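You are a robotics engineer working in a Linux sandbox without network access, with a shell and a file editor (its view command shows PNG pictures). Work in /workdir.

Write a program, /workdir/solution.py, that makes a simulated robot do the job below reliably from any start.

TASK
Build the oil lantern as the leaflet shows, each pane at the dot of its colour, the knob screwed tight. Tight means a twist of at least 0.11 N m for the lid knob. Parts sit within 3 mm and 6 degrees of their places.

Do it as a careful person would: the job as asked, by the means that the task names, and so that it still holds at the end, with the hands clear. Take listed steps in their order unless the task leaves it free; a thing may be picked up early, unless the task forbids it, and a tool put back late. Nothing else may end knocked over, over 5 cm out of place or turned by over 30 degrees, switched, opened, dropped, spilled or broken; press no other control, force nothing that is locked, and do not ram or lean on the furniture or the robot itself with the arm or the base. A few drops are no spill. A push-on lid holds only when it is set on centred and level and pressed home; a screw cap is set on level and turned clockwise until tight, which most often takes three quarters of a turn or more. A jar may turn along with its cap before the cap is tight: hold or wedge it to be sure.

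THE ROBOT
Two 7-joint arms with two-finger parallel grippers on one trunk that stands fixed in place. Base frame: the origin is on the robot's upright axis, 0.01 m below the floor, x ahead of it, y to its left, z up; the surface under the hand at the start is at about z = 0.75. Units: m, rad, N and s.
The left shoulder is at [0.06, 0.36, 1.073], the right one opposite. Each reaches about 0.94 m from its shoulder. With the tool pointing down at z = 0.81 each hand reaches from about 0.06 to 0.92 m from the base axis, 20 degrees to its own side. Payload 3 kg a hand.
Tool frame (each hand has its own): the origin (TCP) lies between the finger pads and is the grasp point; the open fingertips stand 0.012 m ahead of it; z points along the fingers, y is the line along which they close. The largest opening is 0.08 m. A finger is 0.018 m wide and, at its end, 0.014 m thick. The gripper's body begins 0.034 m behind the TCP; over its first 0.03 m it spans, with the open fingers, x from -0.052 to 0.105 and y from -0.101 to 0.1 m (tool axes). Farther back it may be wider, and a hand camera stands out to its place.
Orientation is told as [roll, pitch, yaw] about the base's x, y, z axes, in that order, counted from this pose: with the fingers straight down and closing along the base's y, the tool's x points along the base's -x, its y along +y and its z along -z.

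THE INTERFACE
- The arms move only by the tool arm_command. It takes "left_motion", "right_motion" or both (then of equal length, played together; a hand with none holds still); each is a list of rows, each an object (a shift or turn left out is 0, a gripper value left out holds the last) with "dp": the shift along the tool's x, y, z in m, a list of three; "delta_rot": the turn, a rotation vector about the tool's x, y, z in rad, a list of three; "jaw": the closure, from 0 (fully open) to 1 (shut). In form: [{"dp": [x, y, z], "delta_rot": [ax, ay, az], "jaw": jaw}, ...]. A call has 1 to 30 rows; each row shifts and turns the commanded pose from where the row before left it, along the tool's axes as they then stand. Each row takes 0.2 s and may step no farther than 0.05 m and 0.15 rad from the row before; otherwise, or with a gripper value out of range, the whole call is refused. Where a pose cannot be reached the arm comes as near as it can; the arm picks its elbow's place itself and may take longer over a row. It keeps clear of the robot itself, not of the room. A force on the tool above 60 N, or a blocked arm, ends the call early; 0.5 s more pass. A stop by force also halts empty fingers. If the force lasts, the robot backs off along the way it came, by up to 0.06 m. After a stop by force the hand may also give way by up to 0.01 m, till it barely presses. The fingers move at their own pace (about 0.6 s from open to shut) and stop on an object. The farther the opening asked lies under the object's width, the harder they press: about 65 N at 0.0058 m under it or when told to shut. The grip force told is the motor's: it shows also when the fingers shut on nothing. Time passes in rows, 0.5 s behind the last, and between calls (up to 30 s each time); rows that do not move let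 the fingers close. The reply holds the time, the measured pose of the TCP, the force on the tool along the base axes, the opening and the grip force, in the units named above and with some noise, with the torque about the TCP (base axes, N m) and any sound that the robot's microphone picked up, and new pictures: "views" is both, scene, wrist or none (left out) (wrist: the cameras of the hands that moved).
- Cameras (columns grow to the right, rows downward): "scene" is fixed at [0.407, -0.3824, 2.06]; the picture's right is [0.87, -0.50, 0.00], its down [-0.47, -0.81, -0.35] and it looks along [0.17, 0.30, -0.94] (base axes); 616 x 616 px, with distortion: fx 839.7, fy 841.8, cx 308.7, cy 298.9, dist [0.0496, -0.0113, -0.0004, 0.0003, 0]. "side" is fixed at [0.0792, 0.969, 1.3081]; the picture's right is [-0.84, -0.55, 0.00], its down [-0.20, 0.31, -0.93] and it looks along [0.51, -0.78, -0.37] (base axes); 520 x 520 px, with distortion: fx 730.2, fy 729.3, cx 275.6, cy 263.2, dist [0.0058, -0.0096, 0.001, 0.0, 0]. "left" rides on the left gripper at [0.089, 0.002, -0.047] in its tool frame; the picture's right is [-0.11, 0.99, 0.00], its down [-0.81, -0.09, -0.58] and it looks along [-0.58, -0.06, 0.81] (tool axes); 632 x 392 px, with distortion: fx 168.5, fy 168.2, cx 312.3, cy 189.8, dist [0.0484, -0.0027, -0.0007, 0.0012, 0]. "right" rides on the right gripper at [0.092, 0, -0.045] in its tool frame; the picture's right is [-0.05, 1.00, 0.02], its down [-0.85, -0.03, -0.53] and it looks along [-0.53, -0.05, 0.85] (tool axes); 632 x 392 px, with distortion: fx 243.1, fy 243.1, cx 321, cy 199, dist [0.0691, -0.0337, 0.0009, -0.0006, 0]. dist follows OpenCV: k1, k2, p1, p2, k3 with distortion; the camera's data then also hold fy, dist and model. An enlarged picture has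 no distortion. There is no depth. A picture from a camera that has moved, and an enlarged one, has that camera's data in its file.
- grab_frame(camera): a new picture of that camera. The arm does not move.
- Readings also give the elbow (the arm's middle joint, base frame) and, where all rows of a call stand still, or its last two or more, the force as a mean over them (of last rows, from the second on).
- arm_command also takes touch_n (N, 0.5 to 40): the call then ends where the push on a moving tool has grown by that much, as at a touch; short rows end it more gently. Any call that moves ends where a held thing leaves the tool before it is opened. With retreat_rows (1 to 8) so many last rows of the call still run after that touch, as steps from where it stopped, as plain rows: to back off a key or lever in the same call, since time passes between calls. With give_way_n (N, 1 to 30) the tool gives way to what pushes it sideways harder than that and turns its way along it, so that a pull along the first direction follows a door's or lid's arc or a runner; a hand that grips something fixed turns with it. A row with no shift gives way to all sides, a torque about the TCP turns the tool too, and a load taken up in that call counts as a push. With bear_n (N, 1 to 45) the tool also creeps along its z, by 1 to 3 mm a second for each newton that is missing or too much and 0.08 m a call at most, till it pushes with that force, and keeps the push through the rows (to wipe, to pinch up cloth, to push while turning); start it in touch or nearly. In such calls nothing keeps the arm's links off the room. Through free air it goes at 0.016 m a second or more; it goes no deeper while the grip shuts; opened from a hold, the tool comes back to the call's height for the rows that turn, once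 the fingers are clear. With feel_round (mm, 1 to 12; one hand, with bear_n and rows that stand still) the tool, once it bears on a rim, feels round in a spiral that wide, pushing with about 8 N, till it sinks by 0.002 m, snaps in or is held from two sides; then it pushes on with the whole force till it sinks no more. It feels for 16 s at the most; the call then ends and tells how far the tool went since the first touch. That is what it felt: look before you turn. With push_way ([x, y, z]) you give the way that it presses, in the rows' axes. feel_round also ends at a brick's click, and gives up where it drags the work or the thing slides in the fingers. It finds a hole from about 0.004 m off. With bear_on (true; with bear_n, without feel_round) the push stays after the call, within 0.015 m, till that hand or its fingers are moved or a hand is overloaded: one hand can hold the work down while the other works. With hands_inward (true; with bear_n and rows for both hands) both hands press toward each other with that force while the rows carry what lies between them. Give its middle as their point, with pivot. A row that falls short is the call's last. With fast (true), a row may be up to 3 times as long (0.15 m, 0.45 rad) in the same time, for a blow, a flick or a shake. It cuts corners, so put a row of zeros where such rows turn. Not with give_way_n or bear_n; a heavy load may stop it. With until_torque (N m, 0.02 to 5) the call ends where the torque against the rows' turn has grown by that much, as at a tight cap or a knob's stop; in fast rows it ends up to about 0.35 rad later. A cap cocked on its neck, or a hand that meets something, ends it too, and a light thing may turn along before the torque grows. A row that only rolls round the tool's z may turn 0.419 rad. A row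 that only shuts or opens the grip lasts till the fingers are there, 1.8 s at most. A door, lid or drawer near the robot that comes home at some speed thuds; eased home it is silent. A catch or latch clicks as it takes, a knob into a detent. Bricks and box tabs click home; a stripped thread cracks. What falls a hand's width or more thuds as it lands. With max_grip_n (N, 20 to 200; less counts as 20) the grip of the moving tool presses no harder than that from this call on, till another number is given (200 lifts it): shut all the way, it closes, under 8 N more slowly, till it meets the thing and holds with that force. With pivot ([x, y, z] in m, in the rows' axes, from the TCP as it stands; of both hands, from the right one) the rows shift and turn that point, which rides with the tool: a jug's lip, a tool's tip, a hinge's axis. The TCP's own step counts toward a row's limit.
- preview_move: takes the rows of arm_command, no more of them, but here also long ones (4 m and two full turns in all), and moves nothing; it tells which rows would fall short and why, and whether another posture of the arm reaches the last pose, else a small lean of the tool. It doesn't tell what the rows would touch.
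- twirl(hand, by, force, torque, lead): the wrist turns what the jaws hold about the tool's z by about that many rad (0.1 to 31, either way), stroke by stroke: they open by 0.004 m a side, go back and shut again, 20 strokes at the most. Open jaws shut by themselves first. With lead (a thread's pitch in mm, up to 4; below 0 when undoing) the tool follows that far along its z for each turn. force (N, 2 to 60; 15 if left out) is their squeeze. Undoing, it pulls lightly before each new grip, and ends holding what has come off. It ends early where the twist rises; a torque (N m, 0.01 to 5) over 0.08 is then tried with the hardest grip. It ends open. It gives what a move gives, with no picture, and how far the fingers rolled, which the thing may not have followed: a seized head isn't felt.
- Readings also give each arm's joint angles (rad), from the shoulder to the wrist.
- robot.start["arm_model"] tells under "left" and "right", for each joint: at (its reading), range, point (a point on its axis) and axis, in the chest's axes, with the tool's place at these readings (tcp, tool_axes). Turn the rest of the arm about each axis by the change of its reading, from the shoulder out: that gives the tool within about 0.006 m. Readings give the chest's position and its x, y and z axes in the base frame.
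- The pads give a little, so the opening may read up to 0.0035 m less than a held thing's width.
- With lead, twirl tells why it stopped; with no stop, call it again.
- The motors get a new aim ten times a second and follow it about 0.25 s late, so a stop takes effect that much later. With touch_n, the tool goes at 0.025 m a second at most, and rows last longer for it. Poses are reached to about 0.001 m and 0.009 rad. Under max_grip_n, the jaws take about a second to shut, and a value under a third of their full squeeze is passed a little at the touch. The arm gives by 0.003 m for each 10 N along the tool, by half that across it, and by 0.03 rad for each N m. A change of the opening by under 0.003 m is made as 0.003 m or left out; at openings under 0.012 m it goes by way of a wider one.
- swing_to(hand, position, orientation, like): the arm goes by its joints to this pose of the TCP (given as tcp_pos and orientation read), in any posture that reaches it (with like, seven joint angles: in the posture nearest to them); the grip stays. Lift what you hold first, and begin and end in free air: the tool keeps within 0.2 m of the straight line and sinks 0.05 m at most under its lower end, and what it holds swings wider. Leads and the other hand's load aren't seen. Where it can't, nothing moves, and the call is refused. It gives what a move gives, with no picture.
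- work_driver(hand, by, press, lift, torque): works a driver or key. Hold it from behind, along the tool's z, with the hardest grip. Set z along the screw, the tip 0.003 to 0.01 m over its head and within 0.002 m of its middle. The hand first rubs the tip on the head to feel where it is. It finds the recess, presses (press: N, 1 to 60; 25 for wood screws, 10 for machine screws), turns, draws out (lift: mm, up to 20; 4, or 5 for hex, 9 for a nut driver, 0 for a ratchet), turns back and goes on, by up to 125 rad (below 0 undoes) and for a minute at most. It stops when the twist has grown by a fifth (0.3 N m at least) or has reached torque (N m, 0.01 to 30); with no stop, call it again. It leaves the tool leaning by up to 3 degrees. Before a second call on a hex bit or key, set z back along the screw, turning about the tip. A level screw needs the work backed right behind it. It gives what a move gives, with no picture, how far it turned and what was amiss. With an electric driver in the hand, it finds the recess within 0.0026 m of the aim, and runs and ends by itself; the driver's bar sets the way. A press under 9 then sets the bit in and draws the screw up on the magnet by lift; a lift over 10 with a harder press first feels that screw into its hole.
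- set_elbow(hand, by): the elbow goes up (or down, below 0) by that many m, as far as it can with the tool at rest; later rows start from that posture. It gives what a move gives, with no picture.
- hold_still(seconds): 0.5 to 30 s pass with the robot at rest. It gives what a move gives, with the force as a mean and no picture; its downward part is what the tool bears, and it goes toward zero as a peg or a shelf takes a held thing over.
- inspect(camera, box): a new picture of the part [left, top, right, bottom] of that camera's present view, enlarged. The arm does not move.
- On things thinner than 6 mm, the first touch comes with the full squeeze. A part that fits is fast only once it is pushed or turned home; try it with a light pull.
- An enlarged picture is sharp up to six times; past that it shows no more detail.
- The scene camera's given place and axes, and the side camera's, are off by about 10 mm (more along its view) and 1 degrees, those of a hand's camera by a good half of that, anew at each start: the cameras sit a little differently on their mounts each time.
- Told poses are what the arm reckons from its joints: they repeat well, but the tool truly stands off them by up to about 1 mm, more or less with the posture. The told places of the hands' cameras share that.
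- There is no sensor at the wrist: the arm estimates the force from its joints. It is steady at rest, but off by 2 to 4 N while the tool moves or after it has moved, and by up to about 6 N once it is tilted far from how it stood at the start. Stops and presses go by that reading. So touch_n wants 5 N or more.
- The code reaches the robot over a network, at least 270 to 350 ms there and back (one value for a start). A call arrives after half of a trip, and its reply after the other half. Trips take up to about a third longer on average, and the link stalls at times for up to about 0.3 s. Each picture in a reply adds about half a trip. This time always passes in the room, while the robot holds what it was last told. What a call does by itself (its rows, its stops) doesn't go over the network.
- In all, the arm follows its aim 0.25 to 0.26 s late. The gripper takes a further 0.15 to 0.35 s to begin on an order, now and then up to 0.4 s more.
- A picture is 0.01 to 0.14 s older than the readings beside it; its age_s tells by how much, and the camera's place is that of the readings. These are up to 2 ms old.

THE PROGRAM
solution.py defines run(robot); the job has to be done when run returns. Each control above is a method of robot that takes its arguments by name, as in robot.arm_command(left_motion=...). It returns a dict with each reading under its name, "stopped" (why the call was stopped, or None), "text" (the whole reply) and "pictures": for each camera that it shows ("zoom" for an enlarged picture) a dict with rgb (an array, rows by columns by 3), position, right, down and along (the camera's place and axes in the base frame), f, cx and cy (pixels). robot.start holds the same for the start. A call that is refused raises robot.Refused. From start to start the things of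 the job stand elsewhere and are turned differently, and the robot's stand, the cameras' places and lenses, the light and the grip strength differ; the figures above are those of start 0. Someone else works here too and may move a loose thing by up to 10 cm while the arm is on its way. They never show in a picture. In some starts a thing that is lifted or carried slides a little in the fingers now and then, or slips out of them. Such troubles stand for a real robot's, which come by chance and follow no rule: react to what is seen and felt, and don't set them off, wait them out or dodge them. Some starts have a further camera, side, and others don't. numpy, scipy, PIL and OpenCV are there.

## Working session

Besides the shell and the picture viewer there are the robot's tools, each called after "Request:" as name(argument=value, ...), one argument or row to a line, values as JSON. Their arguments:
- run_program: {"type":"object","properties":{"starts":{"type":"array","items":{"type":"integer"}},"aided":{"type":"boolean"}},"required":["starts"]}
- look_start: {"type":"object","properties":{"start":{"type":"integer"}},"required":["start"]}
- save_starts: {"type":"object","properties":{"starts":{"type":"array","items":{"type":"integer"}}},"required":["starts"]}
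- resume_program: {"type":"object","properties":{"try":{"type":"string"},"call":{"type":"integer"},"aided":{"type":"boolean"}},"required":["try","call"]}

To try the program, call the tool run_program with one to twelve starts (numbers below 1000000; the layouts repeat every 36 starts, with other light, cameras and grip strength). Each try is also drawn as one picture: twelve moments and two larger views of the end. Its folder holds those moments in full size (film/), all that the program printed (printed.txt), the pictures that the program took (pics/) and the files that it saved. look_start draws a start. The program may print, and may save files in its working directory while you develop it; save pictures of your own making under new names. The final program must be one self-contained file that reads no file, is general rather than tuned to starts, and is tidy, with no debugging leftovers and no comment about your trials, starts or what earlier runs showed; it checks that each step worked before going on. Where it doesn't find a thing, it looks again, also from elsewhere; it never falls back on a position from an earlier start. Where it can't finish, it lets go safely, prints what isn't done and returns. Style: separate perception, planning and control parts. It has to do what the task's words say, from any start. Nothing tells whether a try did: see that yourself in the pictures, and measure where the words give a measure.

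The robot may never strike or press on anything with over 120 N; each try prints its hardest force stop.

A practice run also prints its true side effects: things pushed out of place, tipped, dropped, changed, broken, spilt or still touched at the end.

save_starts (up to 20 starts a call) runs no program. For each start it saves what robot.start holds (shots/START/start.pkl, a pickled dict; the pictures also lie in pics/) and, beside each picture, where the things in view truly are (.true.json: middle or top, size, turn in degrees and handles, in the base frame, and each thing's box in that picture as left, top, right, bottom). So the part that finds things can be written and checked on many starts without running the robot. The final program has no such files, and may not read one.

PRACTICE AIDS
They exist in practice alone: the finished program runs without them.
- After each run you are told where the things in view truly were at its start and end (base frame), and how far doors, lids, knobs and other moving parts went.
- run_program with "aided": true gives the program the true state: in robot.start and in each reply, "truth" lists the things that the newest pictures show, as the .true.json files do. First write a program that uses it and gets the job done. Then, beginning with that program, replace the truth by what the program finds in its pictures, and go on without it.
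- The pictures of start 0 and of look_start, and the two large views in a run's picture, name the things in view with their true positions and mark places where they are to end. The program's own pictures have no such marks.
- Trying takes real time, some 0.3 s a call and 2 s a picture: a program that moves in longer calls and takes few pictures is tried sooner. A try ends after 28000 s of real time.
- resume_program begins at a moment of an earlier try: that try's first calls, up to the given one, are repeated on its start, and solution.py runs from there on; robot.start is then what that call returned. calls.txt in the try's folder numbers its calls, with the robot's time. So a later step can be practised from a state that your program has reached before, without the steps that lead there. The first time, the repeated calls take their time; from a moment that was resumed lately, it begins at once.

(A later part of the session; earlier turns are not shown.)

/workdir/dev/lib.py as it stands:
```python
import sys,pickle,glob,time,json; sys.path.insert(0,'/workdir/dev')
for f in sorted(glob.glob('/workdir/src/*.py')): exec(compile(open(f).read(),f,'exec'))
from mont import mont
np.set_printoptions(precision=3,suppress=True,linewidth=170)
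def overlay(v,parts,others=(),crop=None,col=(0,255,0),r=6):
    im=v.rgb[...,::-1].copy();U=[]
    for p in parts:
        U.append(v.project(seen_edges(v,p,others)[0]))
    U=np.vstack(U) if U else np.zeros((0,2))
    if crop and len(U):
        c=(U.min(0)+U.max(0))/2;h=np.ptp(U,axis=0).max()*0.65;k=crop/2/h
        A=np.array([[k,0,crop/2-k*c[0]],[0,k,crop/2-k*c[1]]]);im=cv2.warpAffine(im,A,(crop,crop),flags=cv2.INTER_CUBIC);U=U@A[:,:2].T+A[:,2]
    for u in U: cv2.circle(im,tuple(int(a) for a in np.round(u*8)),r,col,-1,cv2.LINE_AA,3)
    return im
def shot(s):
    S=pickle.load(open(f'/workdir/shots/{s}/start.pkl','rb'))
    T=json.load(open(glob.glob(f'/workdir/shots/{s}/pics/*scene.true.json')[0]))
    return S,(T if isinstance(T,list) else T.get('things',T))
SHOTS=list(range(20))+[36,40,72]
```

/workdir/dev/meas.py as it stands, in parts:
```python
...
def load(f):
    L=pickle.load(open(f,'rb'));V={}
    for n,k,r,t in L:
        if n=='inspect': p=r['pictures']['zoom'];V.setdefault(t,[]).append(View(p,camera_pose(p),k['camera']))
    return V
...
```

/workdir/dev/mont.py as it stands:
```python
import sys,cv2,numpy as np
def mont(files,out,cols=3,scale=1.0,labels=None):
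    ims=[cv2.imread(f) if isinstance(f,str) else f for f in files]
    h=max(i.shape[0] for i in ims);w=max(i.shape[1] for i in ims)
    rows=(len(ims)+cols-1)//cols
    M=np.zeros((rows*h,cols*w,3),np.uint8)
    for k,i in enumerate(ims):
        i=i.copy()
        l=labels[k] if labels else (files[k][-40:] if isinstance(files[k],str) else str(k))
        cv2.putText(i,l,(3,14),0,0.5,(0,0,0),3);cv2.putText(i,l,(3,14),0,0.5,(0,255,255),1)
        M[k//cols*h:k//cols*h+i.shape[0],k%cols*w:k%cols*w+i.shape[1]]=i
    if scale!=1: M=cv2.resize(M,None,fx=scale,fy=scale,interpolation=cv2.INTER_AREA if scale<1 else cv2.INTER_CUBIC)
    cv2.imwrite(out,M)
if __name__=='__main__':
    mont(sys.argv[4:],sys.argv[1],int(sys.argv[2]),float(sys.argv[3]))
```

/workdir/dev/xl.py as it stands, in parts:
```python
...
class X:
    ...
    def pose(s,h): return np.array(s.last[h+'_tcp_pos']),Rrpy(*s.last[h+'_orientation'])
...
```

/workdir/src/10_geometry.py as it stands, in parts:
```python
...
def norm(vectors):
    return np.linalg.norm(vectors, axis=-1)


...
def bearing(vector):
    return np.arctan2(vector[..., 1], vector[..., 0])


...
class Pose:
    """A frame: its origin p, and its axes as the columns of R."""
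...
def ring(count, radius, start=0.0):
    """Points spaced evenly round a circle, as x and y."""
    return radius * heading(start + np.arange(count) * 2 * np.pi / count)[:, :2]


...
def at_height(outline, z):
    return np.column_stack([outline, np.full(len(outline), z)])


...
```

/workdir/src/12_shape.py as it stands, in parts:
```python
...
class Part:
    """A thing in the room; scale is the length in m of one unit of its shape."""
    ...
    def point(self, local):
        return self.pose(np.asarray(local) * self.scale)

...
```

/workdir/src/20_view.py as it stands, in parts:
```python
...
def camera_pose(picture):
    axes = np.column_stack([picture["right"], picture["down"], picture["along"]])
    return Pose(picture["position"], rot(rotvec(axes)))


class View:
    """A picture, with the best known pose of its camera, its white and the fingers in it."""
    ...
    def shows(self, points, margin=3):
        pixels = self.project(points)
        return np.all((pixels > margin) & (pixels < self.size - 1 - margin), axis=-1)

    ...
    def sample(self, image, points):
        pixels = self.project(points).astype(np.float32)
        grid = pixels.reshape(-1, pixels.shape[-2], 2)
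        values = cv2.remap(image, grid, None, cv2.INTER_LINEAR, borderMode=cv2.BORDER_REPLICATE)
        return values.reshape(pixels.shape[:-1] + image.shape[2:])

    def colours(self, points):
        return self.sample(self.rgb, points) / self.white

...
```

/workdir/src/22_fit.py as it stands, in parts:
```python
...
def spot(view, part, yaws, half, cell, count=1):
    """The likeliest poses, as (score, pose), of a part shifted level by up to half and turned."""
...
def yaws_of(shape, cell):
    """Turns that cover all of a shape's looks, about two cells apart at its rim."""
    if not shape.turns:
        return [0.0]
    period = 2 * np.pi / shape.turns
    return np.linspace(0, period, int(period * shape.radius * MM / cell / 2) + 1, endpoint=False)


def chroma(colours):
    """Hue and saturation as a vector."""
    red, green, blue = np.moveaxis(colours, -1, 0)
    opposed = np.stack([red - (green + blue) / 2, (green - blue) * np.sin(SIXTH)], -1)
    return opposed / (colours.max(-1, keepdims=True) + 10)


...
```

View /workdir/view/a.png

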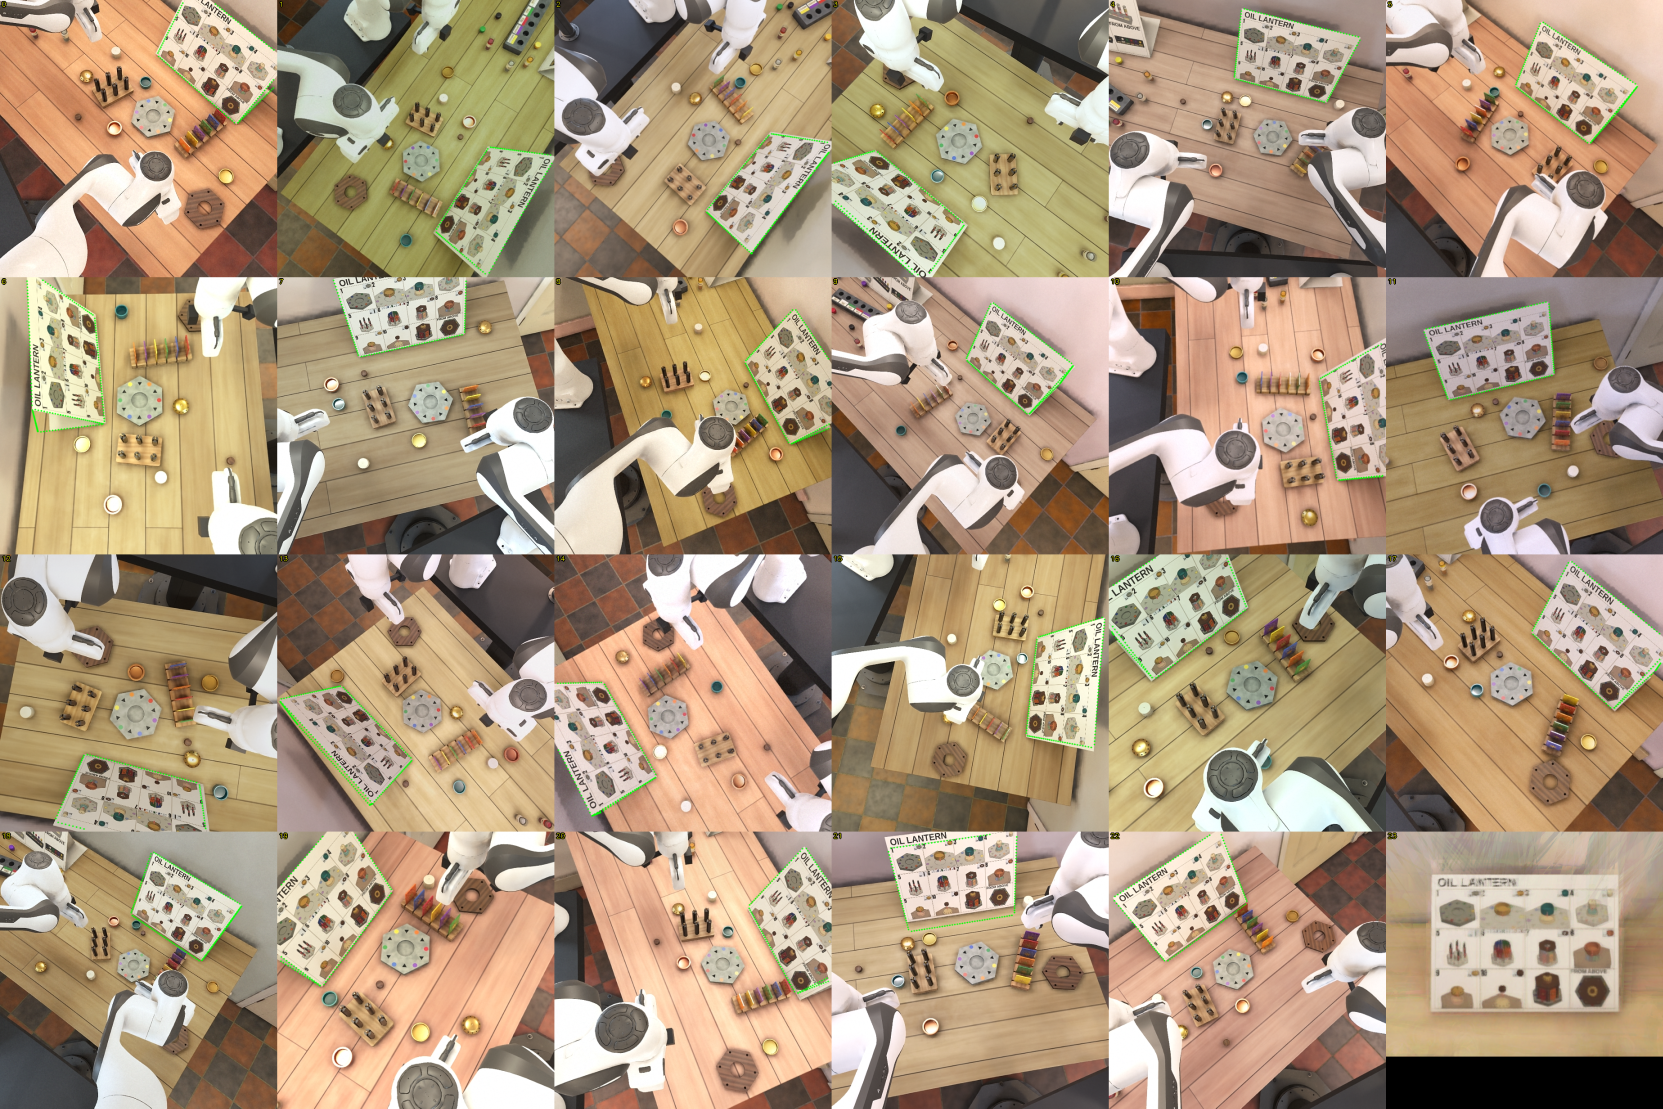

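```bash
cd /workdir && df -h . | tail -1 && cat > dev/t4.py <<'EOF'
from lib import *
D=[]
for s in (0,1,2,5,8,9,10,13,15,17,3,4):
    S,TT=shot(s)
    T={t['name']:t for t in TT};z=T['lantern crown']['foot_top_z'][0]
    p=S['pictures']['scene'];a=View(p,camera_pose(p))
    y,x=np.meshgrid(np.arange(0.85,0.1,-0.002),np.arange(1.05,0.3,-0.002))
    G=np.dstack([x,y,0*x+z]);im=(a.sample(a.rgb,G)*a.shows(G)[...,None])[...,::-1].copy()
    D.append(im)
mont(D,'/workdir/view/a.png',4,1,labels=[str(s) for s in (0,1,2,5,8,9,10,13,15,17,3,4)])
L=pickle.load(open('/workdir/runs/006_start4/x1.pkl','rb'))
print([(k['box'],r['pictures']['zoom']['rgb'].shape) for n,k,r,t in L if n=='inspect'][:5])
EOF
cd dev && python3 t4.py
```

```text
/dev/vda        252G  2.0G   80G   3% /
[([212, 68, 411, 254], (389, 632, 3)), ([215, 67, 414, 254], (389, 632, 3)), ([216, 67, 415, 254], (389, 632, 3)), ([213, 76, 416, 250], (389, 632, 3)), ([208, 117, 412, 320], (389, 632, 3))]
```

View /workdir/view/a.png

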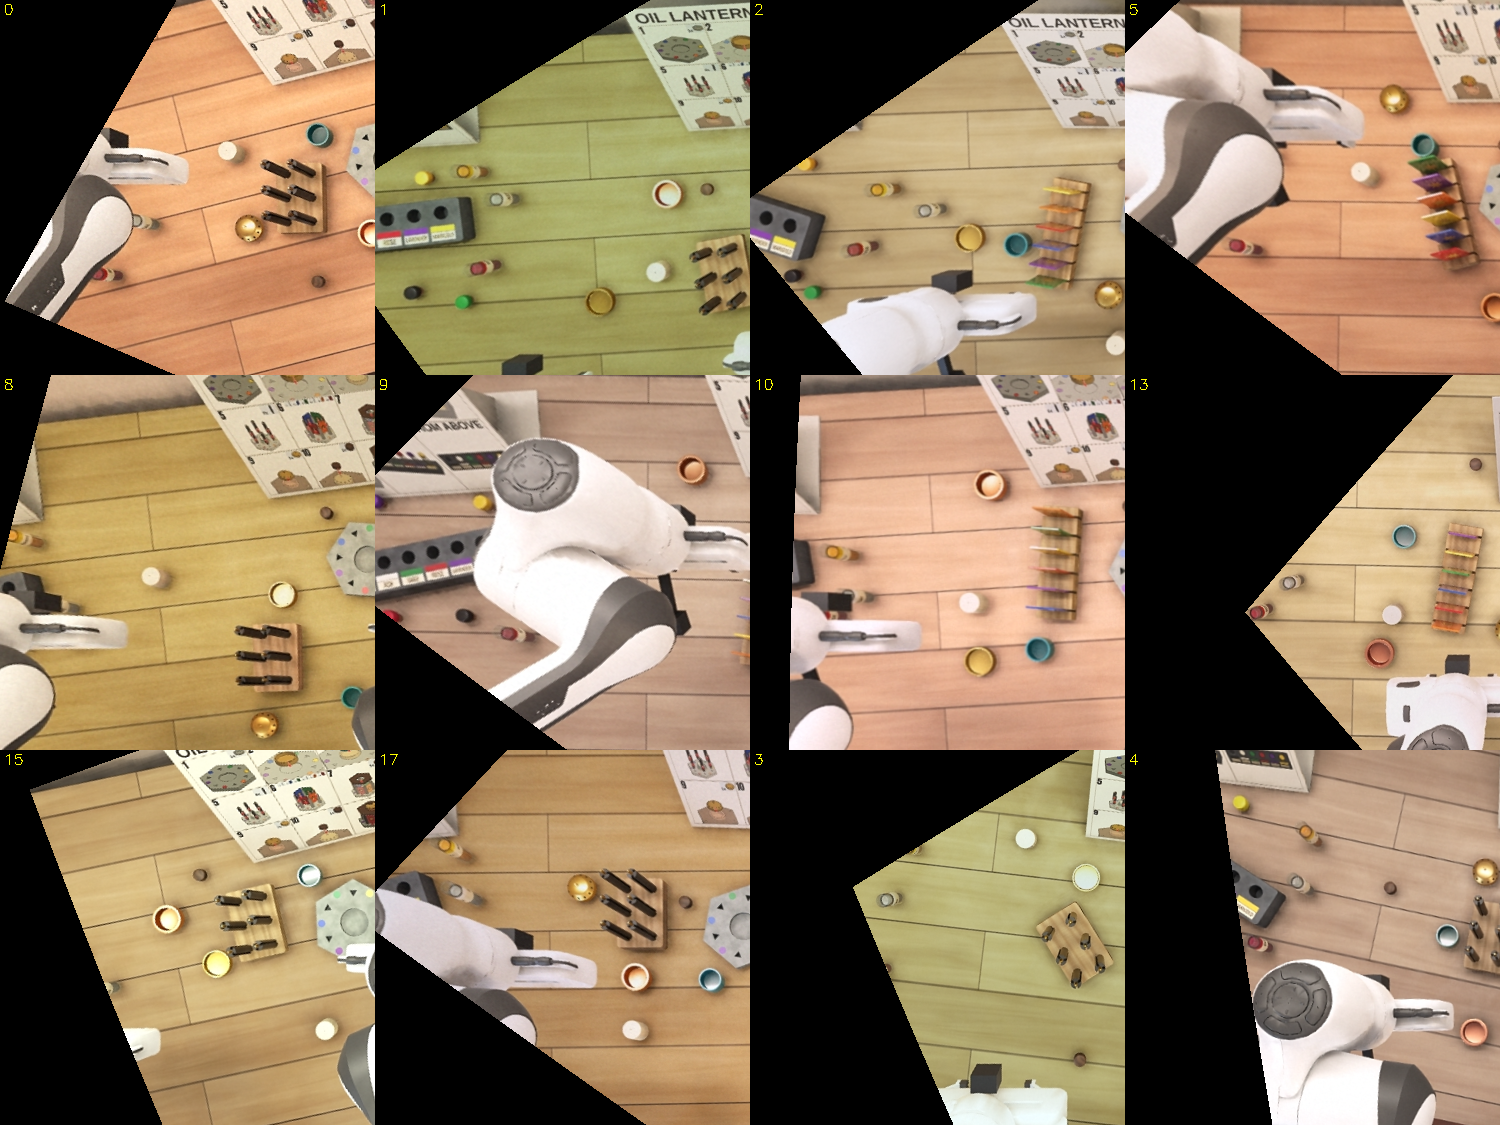

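```bash
cd /workdir && cat > dev/t5.py <<'EOF'
from lib import *
K={'dish':DISH,'cup':CUP,'candle':CANDLE,'bowl':BOWL,'lid':LID,'knob':KNOB}
def tint(view,part):
    inner=view.colours(part.middle+(part.cloud-part.middle)*np.array([0.5,0.75,0.92])[:,None,None]).reshape(-1,3)
    around=np.median(view.colours(part.pose.p+at_height(ring(24,part.shape.radius+20),0)*part.scale),0)
    c=chroma(inner).mean(0)
    return bearing(c)/DEG,norm(c),np.median(inner.mean(1))/around.mean()
D=[]
for s in SHOTS[:20]:
    S,TT=shot(s)
    T={t['name']:t for t in TT};sc=T['lantern crown']['size'][0]/0.1418;z=T['lantern crown']['foot_top_z'][0]
    p=S['pictures']['scene'];a=View(p,camera_pose(p));o=f'{s:2d}'
    b=Part('b',BASE,Pose((0.65,0,z)),MM*sc);b.pose=spot(a,b,yaws_of(BASE,2.5*MM),(0.3,0.4),2.5*MM)[0][1]
    w=np.median(a.colours(b.point(at_height(ring(24,40),BASE_TOP))),0);a.white=w/w.mean()
    for name,sh in K.items():
        part=Part(name,sh,Pose((0.65,0,z)),MM*sc)
        f=spot(a,part,[0],(0.35,0.6),1.6*MM,3);part.pose=f[0][1]
        o+=f' |{name} '+' '.join(f'{x[0]*100:.0f}' for x in f[:2])+' h%.0f s%.2f v%.2f'%tint(a,part)
        D.append(overlay(a,[part],crop=80,r=1))
    print(o)
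mont(D,'/workdir/view/a.png',18,1,labels=['']*len(D))
EOF
cd dev && time python3 t5.py
```

```text
 0 |dish 38 37 h23 s0.26 v1.32 |cup 45 27 h-175 s0.22 v0.63 |candle 47 37 h27 s0.07 v1.32 |bowl 35 27 h24 s0.24 v1.29 |lid 44 36 h23 s0.26 v1.33 |knob 60 60 h47 s0.13 v1.98
 1 |dish 36 33 h39 s0.53 v0.82 |cup 51 33 h-174 s0.33 v0.55 |candle 44 38 h-18 s0.06 v1.50 |bowl 31 28 h15 s0.19 v1.32 |lid 40 37 h14 s0.18 v1.37 |knob 65 55 h26 s0.33 v0.63
 2 |dish 35 35 h42 s0.48 v0.88 |cup 44 37 h-174 s0.38 v0.51 |candle 57 51 h32 s0.09 v1.68 |bowl 34 32 h21 s0.40 v0.87 |lid 35 33 h43 s0.01 v0.92 |knob 72 64 h27 s0.24 v0.58
 3 |dish 38 31 h62 s0.04 v1.36 |cup 43 42 h-167 s0.17 v0.86 |candle 51 42 h-92 s0.03 v1.45 |bowl 41 34 h64 s0.03 v1.35 |lid 39 33 h72 s0.02 v1.37 |knob 59 52 h33 s0.08 v0.98
 4 |dish 40 39 h13 s0.36 v1.05 |cup 44 33 h-161 s0.12 v0.92 |candle 54 39 h19 s0.09 v1.68 |bowl 40 31 h13 s0.36 v1.06 |lid 40 39 h13 s0.36 v1.04 |knob 61 61 h30 s0.48 v0.83
 5 |dish 31 30 h22 s0.50 v0.89 |cup 39 26 h177 s0.27 v0.60 |candle 44 42 h178 s0.27 v0.63 |bowl 29 26 h22 s0.50 v0.88 |lid 35 30 h39 s0.44 v0.78 |knob 62 60 h17 s0.32 v0.59
 6 |dish 38 35 h41 s0.11 v1.32 |cup 41 38 h-169 s0.45 v0.39 |candle 64 52 h-111 s0.12 v1.40 |bowl 33 33 h-77 s0.07 v1.36 |lid 40 40 h-83 s0.08 v1.37 |knob 54 52 h17 s0.30 v0.64
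 7 |dish 39 38 h47 s0.32 v1.44 |cup 40 31 h-161 s0.10 v1.18 |candle 64 35 h17 s0.06 v1.87 |bowl 34 34 h-55 s0.00 v0.90 |lid 43 42 h47 s0.32 v1.45 |knob 66 51 h17 s0.26 v0.66
 8 |dish 37 36 h22 s0.38 v1.15 |cup 32 30 h-179 s0.33 v0.57 |candle 44 36 h24 s0.08 v1.44 |bowl 36 28 h22 s0.36 v1.14 |lid 40 35 h22 s0.36 v1.20 |knob 67 60 h23 s0.30 v0.64
 9 |dish 34 31 h38 s0.44 v0.88 |cup 41 28 h-176 s0.29 v0.41 |candle 45 34 h-175 s0.30 v0.40 |bowl 28 27 h38 s0.44 v0.87 |lid 34 29 h38 s0.44 v0.90 |knob 63 61 h30 s0.38 v1.16
10 |dish 31 29 h41 s0.45 v0.85 |cup 42 26 h-169 s0.38 v0.51 |candle 40 39 h-169 s0.37 v0.51 |bowl 29 25 h15 s0.01 v0.92 |lid 30 28 h42 s0.45 v0.87 |knob 61 60 h19 s0.28 v0.54
11 |dish 42 29 h18 s0.21 v1.64 |cup 48 37 h-171 s0.26 v0.65 |candle 62 46 h11 s0.03 v2.01 |bowl 41 31 h18 s0.21 v1.59 |lid 44 39 h19 s0.22 v1.64 |knob 64 57 h16 s0.26 v0.75
12 |dish 31 29 h37 s0.56 v0.93 |cup 39 32 h-162 s0.19 v0.88 |candle 47 37 h28 s0.03 v1.49 |bowl 33 31 h25 s0.01 v0.92 |lid 36 34 h27 s0.01 v0.94 |knob 60 52 h19 s0.30 v0.66
13 |dish 33 31 h175 s0.11 v0.70 |cup 41 34 h-171 s0.18 v0.69 |candle 48 35 h-41 s0.02 v1.16 |bowl 33 28 h49 s0.01 v0.92 |lid 41 38 h42 s0.41 v0.78 |knob 67 64 h18 s0.25 v0.60
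14 |dish 43 34 h70 s0.03 v1.32 |cup 42 34 h-173 s0.37 v0.38 |candle 49 48 h-53 s0.01 v1.27 |bowl 38 30 h60 s0.03 v1.32 |lid 43 40 h108 s0.02 v1.35 |knob 72 70 h22 s0.21 v0.56
15 |dish 37 34 h49 s0.28 v1.26 |cup 42 32 h-144 s0.09 v1.39 |candle 60 34 h-17 s0.04 v1.73 |bowl 36 30 h29 s0.26 v1.30 |lid 34 32 h50 s0.27 v1.28 |knob 67 58 h24 s0.29 v0.65
16 |dish 36 32 h11 s0.21 v1.43 |cup 26 23 h3 s0.12 v1.54 |candle 54 34 h27 s0.08 v1.31 |bowl 35 31 h11 s0.20 v1.44 |lid 44 33 h11 s0.19 v1.43 |knob 65 50 h17 s0.30 v0.52
17 |dish 39 35 h45 s0.38 v1.37 |cup 45 35 h-170 s0.21 v0.92 |candle 58 34 h36 s0.07 v1.71 |bowl 32 29 h27 s0.27 v1.46 |lid 39 38 h46 s0.38 v1.42 |knob 62 61 h31 s0.41 v1.35
18 |dish 34 31 h36 s0.49 v0.91 |cup 45 34 h-179 s0.30 v0.64 |candle 61 48 h22 s0.05 v1.83 |bowl 28 28 h15 s0.33 v1.16 |lid 38 36 h27 s0.01 v0.91 |knob 62 58 h28 s0.39 v1.41
19 |dish 36 32 h49 s0.34 v1.10 |cup 39 28 h-174 s0.23 v0.69 |candle 55 38 h25 s0.12 v1.38 |bowl 34 31 h-61 s0.06 v1.32 |lid 36 34 h50 s0.33 v1.10 |knob 61 47 h7 s0.26 v0.56
real	2m55.228s
user	2m36.549s
sys	0m21.284s
```

View /workdir/view/a.png

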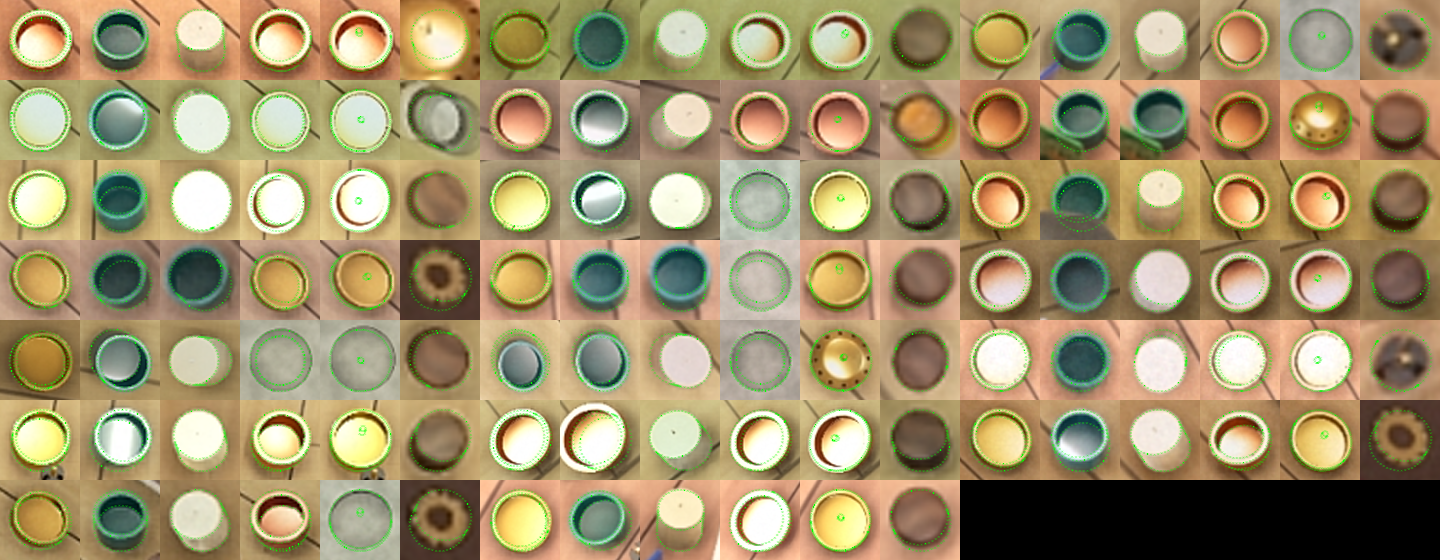

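```bash
cd /workdir; ls; ls src dev; cat src/00_head.py src/10_geometry.py src/12_shape.py
```

```text
dev
pics
runs
shots
solution.py
src
start0
view
dev:
__pycache__
cal0.py
cal4.pkl
exp3.py
exp4.py
lib.py
meas.py
meas2.py
mont.py
pr.sh
sheet.py
t1.py
t2.py
t3.py
t4.py
t5.py
xl.py

src:
00_head.py
10_geometry.py
12_shape.py
14_kit.py
20_view.py
22_fit.py
"""Builds the oil lantern with two arms.

Geometry    poses, and models of the kit's parts
Perception  finds parts by fitting the models' edges to pictures
Planning    arm kinematics, clearance, choice of grips and ways
Control     moves an arm, grips, feels and presses
Job         the leaflet's steps, each checked before the next
"""
import itertools

import cv2
import numpy as np
from scipy import ndimage
from scipy.optimize import linear_sum_assignment
from scipy.spatial.transform import Rotation

MM = 0.001
DEG = np.pi / 180
SIXTH = np.pi / 3
EX, EY, UP = np.eye(3)
HANDS = ("left", "right")


class Trouble(Exception):
    """Something did not work out; the text tells what."""


# ---------------------------------------------------------------------------
# Geometry
# ---------------------------------------------------------------------------

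def rot(vector):
    return Rotation.from_rotvec(vector).as_matrix()


def rotvec(matrix):
    return Rotation.from_matrix(matrix).as_rotvec()


def norm(vectors):
    return np.linalg.norm(vectors, axis=-1)


def unit(vectors):
    return vectors / np.maximum(norm(vectors), 1e-12)[..., None]


def heading(angle):
    """Level unit vectors at these angles."""
    return np.stack([np.cos(angle), np.sin(angle), np.zeros_like(angle)], axis=-1)


def bearing(vector):
    return np.arctan2(vector[..., 1], vector[..., 0])


def wrap(angle, period=2 * np.pi):
    return (angle + period / 2) % period - period / 2


def level(vector):
    return vector * (1, 1, 0)


class Pose:
    """A frame: its origin p, and its axes as the columns of R."""

    def __init__(self, p=(0, 0, 0), R=None):
        self.p = np.array(p, float)
        self.R = np.eye(3) if R is None else np.array(R, float)

    @classmethod
    def upright(cls, p, yaw=0.0):
        return cls(p, rot(UP * yaw))

    def __matmul__(self, other):
        return Pose(self(other.p), self.R @ other.R)

    def __call__(self, points):
        return np.asarray(points) @ self.R.T + self.p

    def local(self, points):
        return (np.asarray(points) - self.p) @ self.R

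    def inverse(self):
        return Pose(-self.p @ self.R, self.R.T)

    def shifted(self, by):
        return Pose(self.p + by, self.R)

    def turned(self, vector, about=None):
        about = self.p if about is None else about
        turn = rot(vector)
        return Pose(about + turn @ (self.p - about), turn @ self.R)

    def toward(self, other, share):
        turn = rotvec(self.R.T @ other.R)
        return Pose(self.p + share * (other.p - self.p), self.R @ rot(share * turn))

    def angle_to(self, other):
        return norm(rotvec(self.R.T @ other.R))

    @property
    def yaw(self):
        return bearing(self.R[:, 0])

    @property
    def lean(self):
        return np.arccos(np.clip(self.R[2, 2], -1, 1))


def ring(count, radius, start=0.0):
    """Points spaced evenly round a circle, as x and y."""
    return radius * heading(start + np.arange(count) * 2 * np.pi / count)[:, :2]


def line_edge(a, b, step):
    """Points along a straight edge, each with the edge's direction."""
    a, b = np.array(a, float), np.array(b, float)
    count = max(1, int(norm(b - a) / step))
    shares = (np.arange(count) + 1.0) / (count + 1)
    return np.hstack([a + shares[:, None] * (b - a), np.tile(unit(b - a), (count, 1))])


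def circle_edge(centre, radius, step):
    count = max(8, int(2 * np.pi * radius / step))
    angles = np.arange(count) * 2 * np.pi / count
    return np.hstack([centre + radius * heading(angles), heading(angles + np.pi / 2)])


def loop_edge(corners, step):
    return np.vstack([line_edge(a, b, step) for a, b in zip(corners, np.roll(corners, -1, 0))])


def at_height(outline, z):
    return np.column_stack([outline, np.full(len(outline), z)])


def within(outline, points):
    """Which of the plane points lie inside the polygon."""
    x, y = points[..., 0], points[..., 1]
    inside = np.zeros(x.shape, bool)
    for (x0, y0), (x1, y1) in zip(outline, np.roll(outline, -1, 0)):
        if y0 != y1:
            inside ^= ((y0 > y) != (y1 > y)) & (x < x0 + (y - y0) * (x1 - x0) / (y1 - y0))
    return inside


class Lathe:
    """A round solid; its profile of (radius, height) runs from the axis back to the axis."""

    def __init__(self, profile, step, smooth=(), at=(0, 0, 0)):
        self.profile, self.step, self.at = np.array(profile, float), step, np.array(at)
        self.rims = [circle_edge(UP * z, r, step) for i, (r, z) in enumerate(self.profile)
                     if r > 0 and i not in smooth]

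    def holds(self, points):
        points = points - self.at
        return within(self.profile, np.stack([norm(points[..., :2]) + 1e-6, points[..., 2]], -1))

    def edges(self, eye):
        eye, flanks = eye - self.at, []
        for (r0, z0), (r1, z1) in zip(self.profile, self.profile[1:]):
            if z1 - z0 > self.step:
                cosine = (r0 + (r1 - r0) * (eye[2] - z0) / (z1 - z0)) / max(norm(eye[:2]), 1e-6)
                if abs(cosine) < 1:
                    for way in heading(bearing(eye) + np.array([-1, 1]) * np.arccos(cosine)):
                        flanks.append(line_edge(way * r0 + UP * z0, way * r1 + UP * z1, self.step))
        return np.vstack(self.rims + flanks) + np.r_[self.at, 0, 0, 0]


class Prism:
    """A polygon in the first two axes of order, drawn out from low to high along the third."""

    def __init__(self, outline, low, high, step, side_step=None, order=(0, 1, 2)):
        self.outline, self.low, self.high = np.array(outline, float), low, high
        self.order = list(order)
        foot, top = at_height(self.outline, low), at_height(self.outline, high)
        lines = [loop_edge(foot, step), loop_edge(top, step)]
        lines += [line_edge(a, b, side_step or step) for a, b in zip(foot, top)]
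        back = np.argsort(order)
        self.lines = np.vstack(lines)[:, np.r_[back, back + 3]]

    def holds(self, points):
        points = points[..., self.order]
        inside = (points[..., 2] > self.low) & (points[..., 2] < self.high)
        inside[inside] = within(self.outline, points[inside])
        return inside

    def edges(self, eye):
        return self.lines


class Shape:
    """A model in mm, with its origin on its axis.

    marks are edges drawn on it; turns tells how often it looks the same in a turn (0: round).
    """

    def __init__(self, solids, marks=(), turns=0):
        self.solids, self.marks, self.turns = solids, list(marks), turns
        rims = np.vstack([solid.edges(1e4 * way)[:, :3] for solid in solids for way in (EX, EY)])
        self.low, self.high = rims.min(0), rims.max(0)
        self.radius = norm(rims[:, :2]).max()
        x, y, z = [np.arange(b - 0.1, a, -step) for a, b, step in zip(self.low, self.high, (7, 7, 2))]
        grid = np.stack(np.meshgrid(x, y, z), -1).reshape(-1, len(z), 3)
        solid = self.holds(grid)
        tops = grid[np.arange(len(grid)), solid.argmax(1)][solid.any(1)]
        self.cloud = np.unique(np.vstack([rims, tops]).round(1), axis=0)

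    def holds(self, points):
        return np.any([solid.holds(points) for solid in self.solids], axis=0)

    def edges(self, eye):
        return np.vstack([solid.edges(eye) for solid in self.solids] + self.marks)

    def hides(self, points, eye):
        ways = unit(eye - points) + 1e-9
        bounds = (np.array([self.low, self.high])[:, None] - points) / ways
        near, far = np.maximum(bounds.min(0).max(1), 0.6), bounds.max(0).min(1)
        hidden = (far > near) & (near < norm(eye - points))
        if hidden.any():
            steps = near[hidden, None] + (far - near)[hidden, None] * np.linspace(0, 1, 20) ** 2
            along = points[hidden, None] + ways[hidden, None] * steps[..., None]
            hidden[hidden] = self.holds(along).any(1)
        return hidden


class Part:
    """A thing in the room; scale is the length in m of one unit of its shape."""

    def __init__(self, name, shape, pose=None, scale=MM):
        self.name, self.shape, self.pose, self.scale = name, shape, pose, scale

    def at(self, pose):
        return Part(self.name, self.shape, pose, self.scale)

    def point(self, local):
        return self.pose(np.asarray(local) * self.scale)

    def frame(self, local, yaw=0.0):
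        return self.pose @ Pose.upright(np.asarray(local) * self.scale, yaw)

    @property
    def cloud(self):
        return self.point(self.shape.cloud)

    @property
    def middle(self):
        return self.point((self.shape.low + self.shape.high) / 2)

    def hides(self, points, eye):
        local = self.pose.local
        return self.shape.hides(local(points) / self.scale, local(eye) / self.scale)

    def edges(self, eye, others=()):
        """The points and directions of the edges that can be seen from the eye."""
        edges = self.shape.edges(self.pose.local(eye) / self.scale)
        points, tangents = self.point(edges[:, :3]), edges[:, 3:] @ self.pose.R.T
        for part in (self, *others):
            seen = ~part.hides(points, eye)
            points, tangents = points[seen], tangents[seen]
        return points, tangents
```

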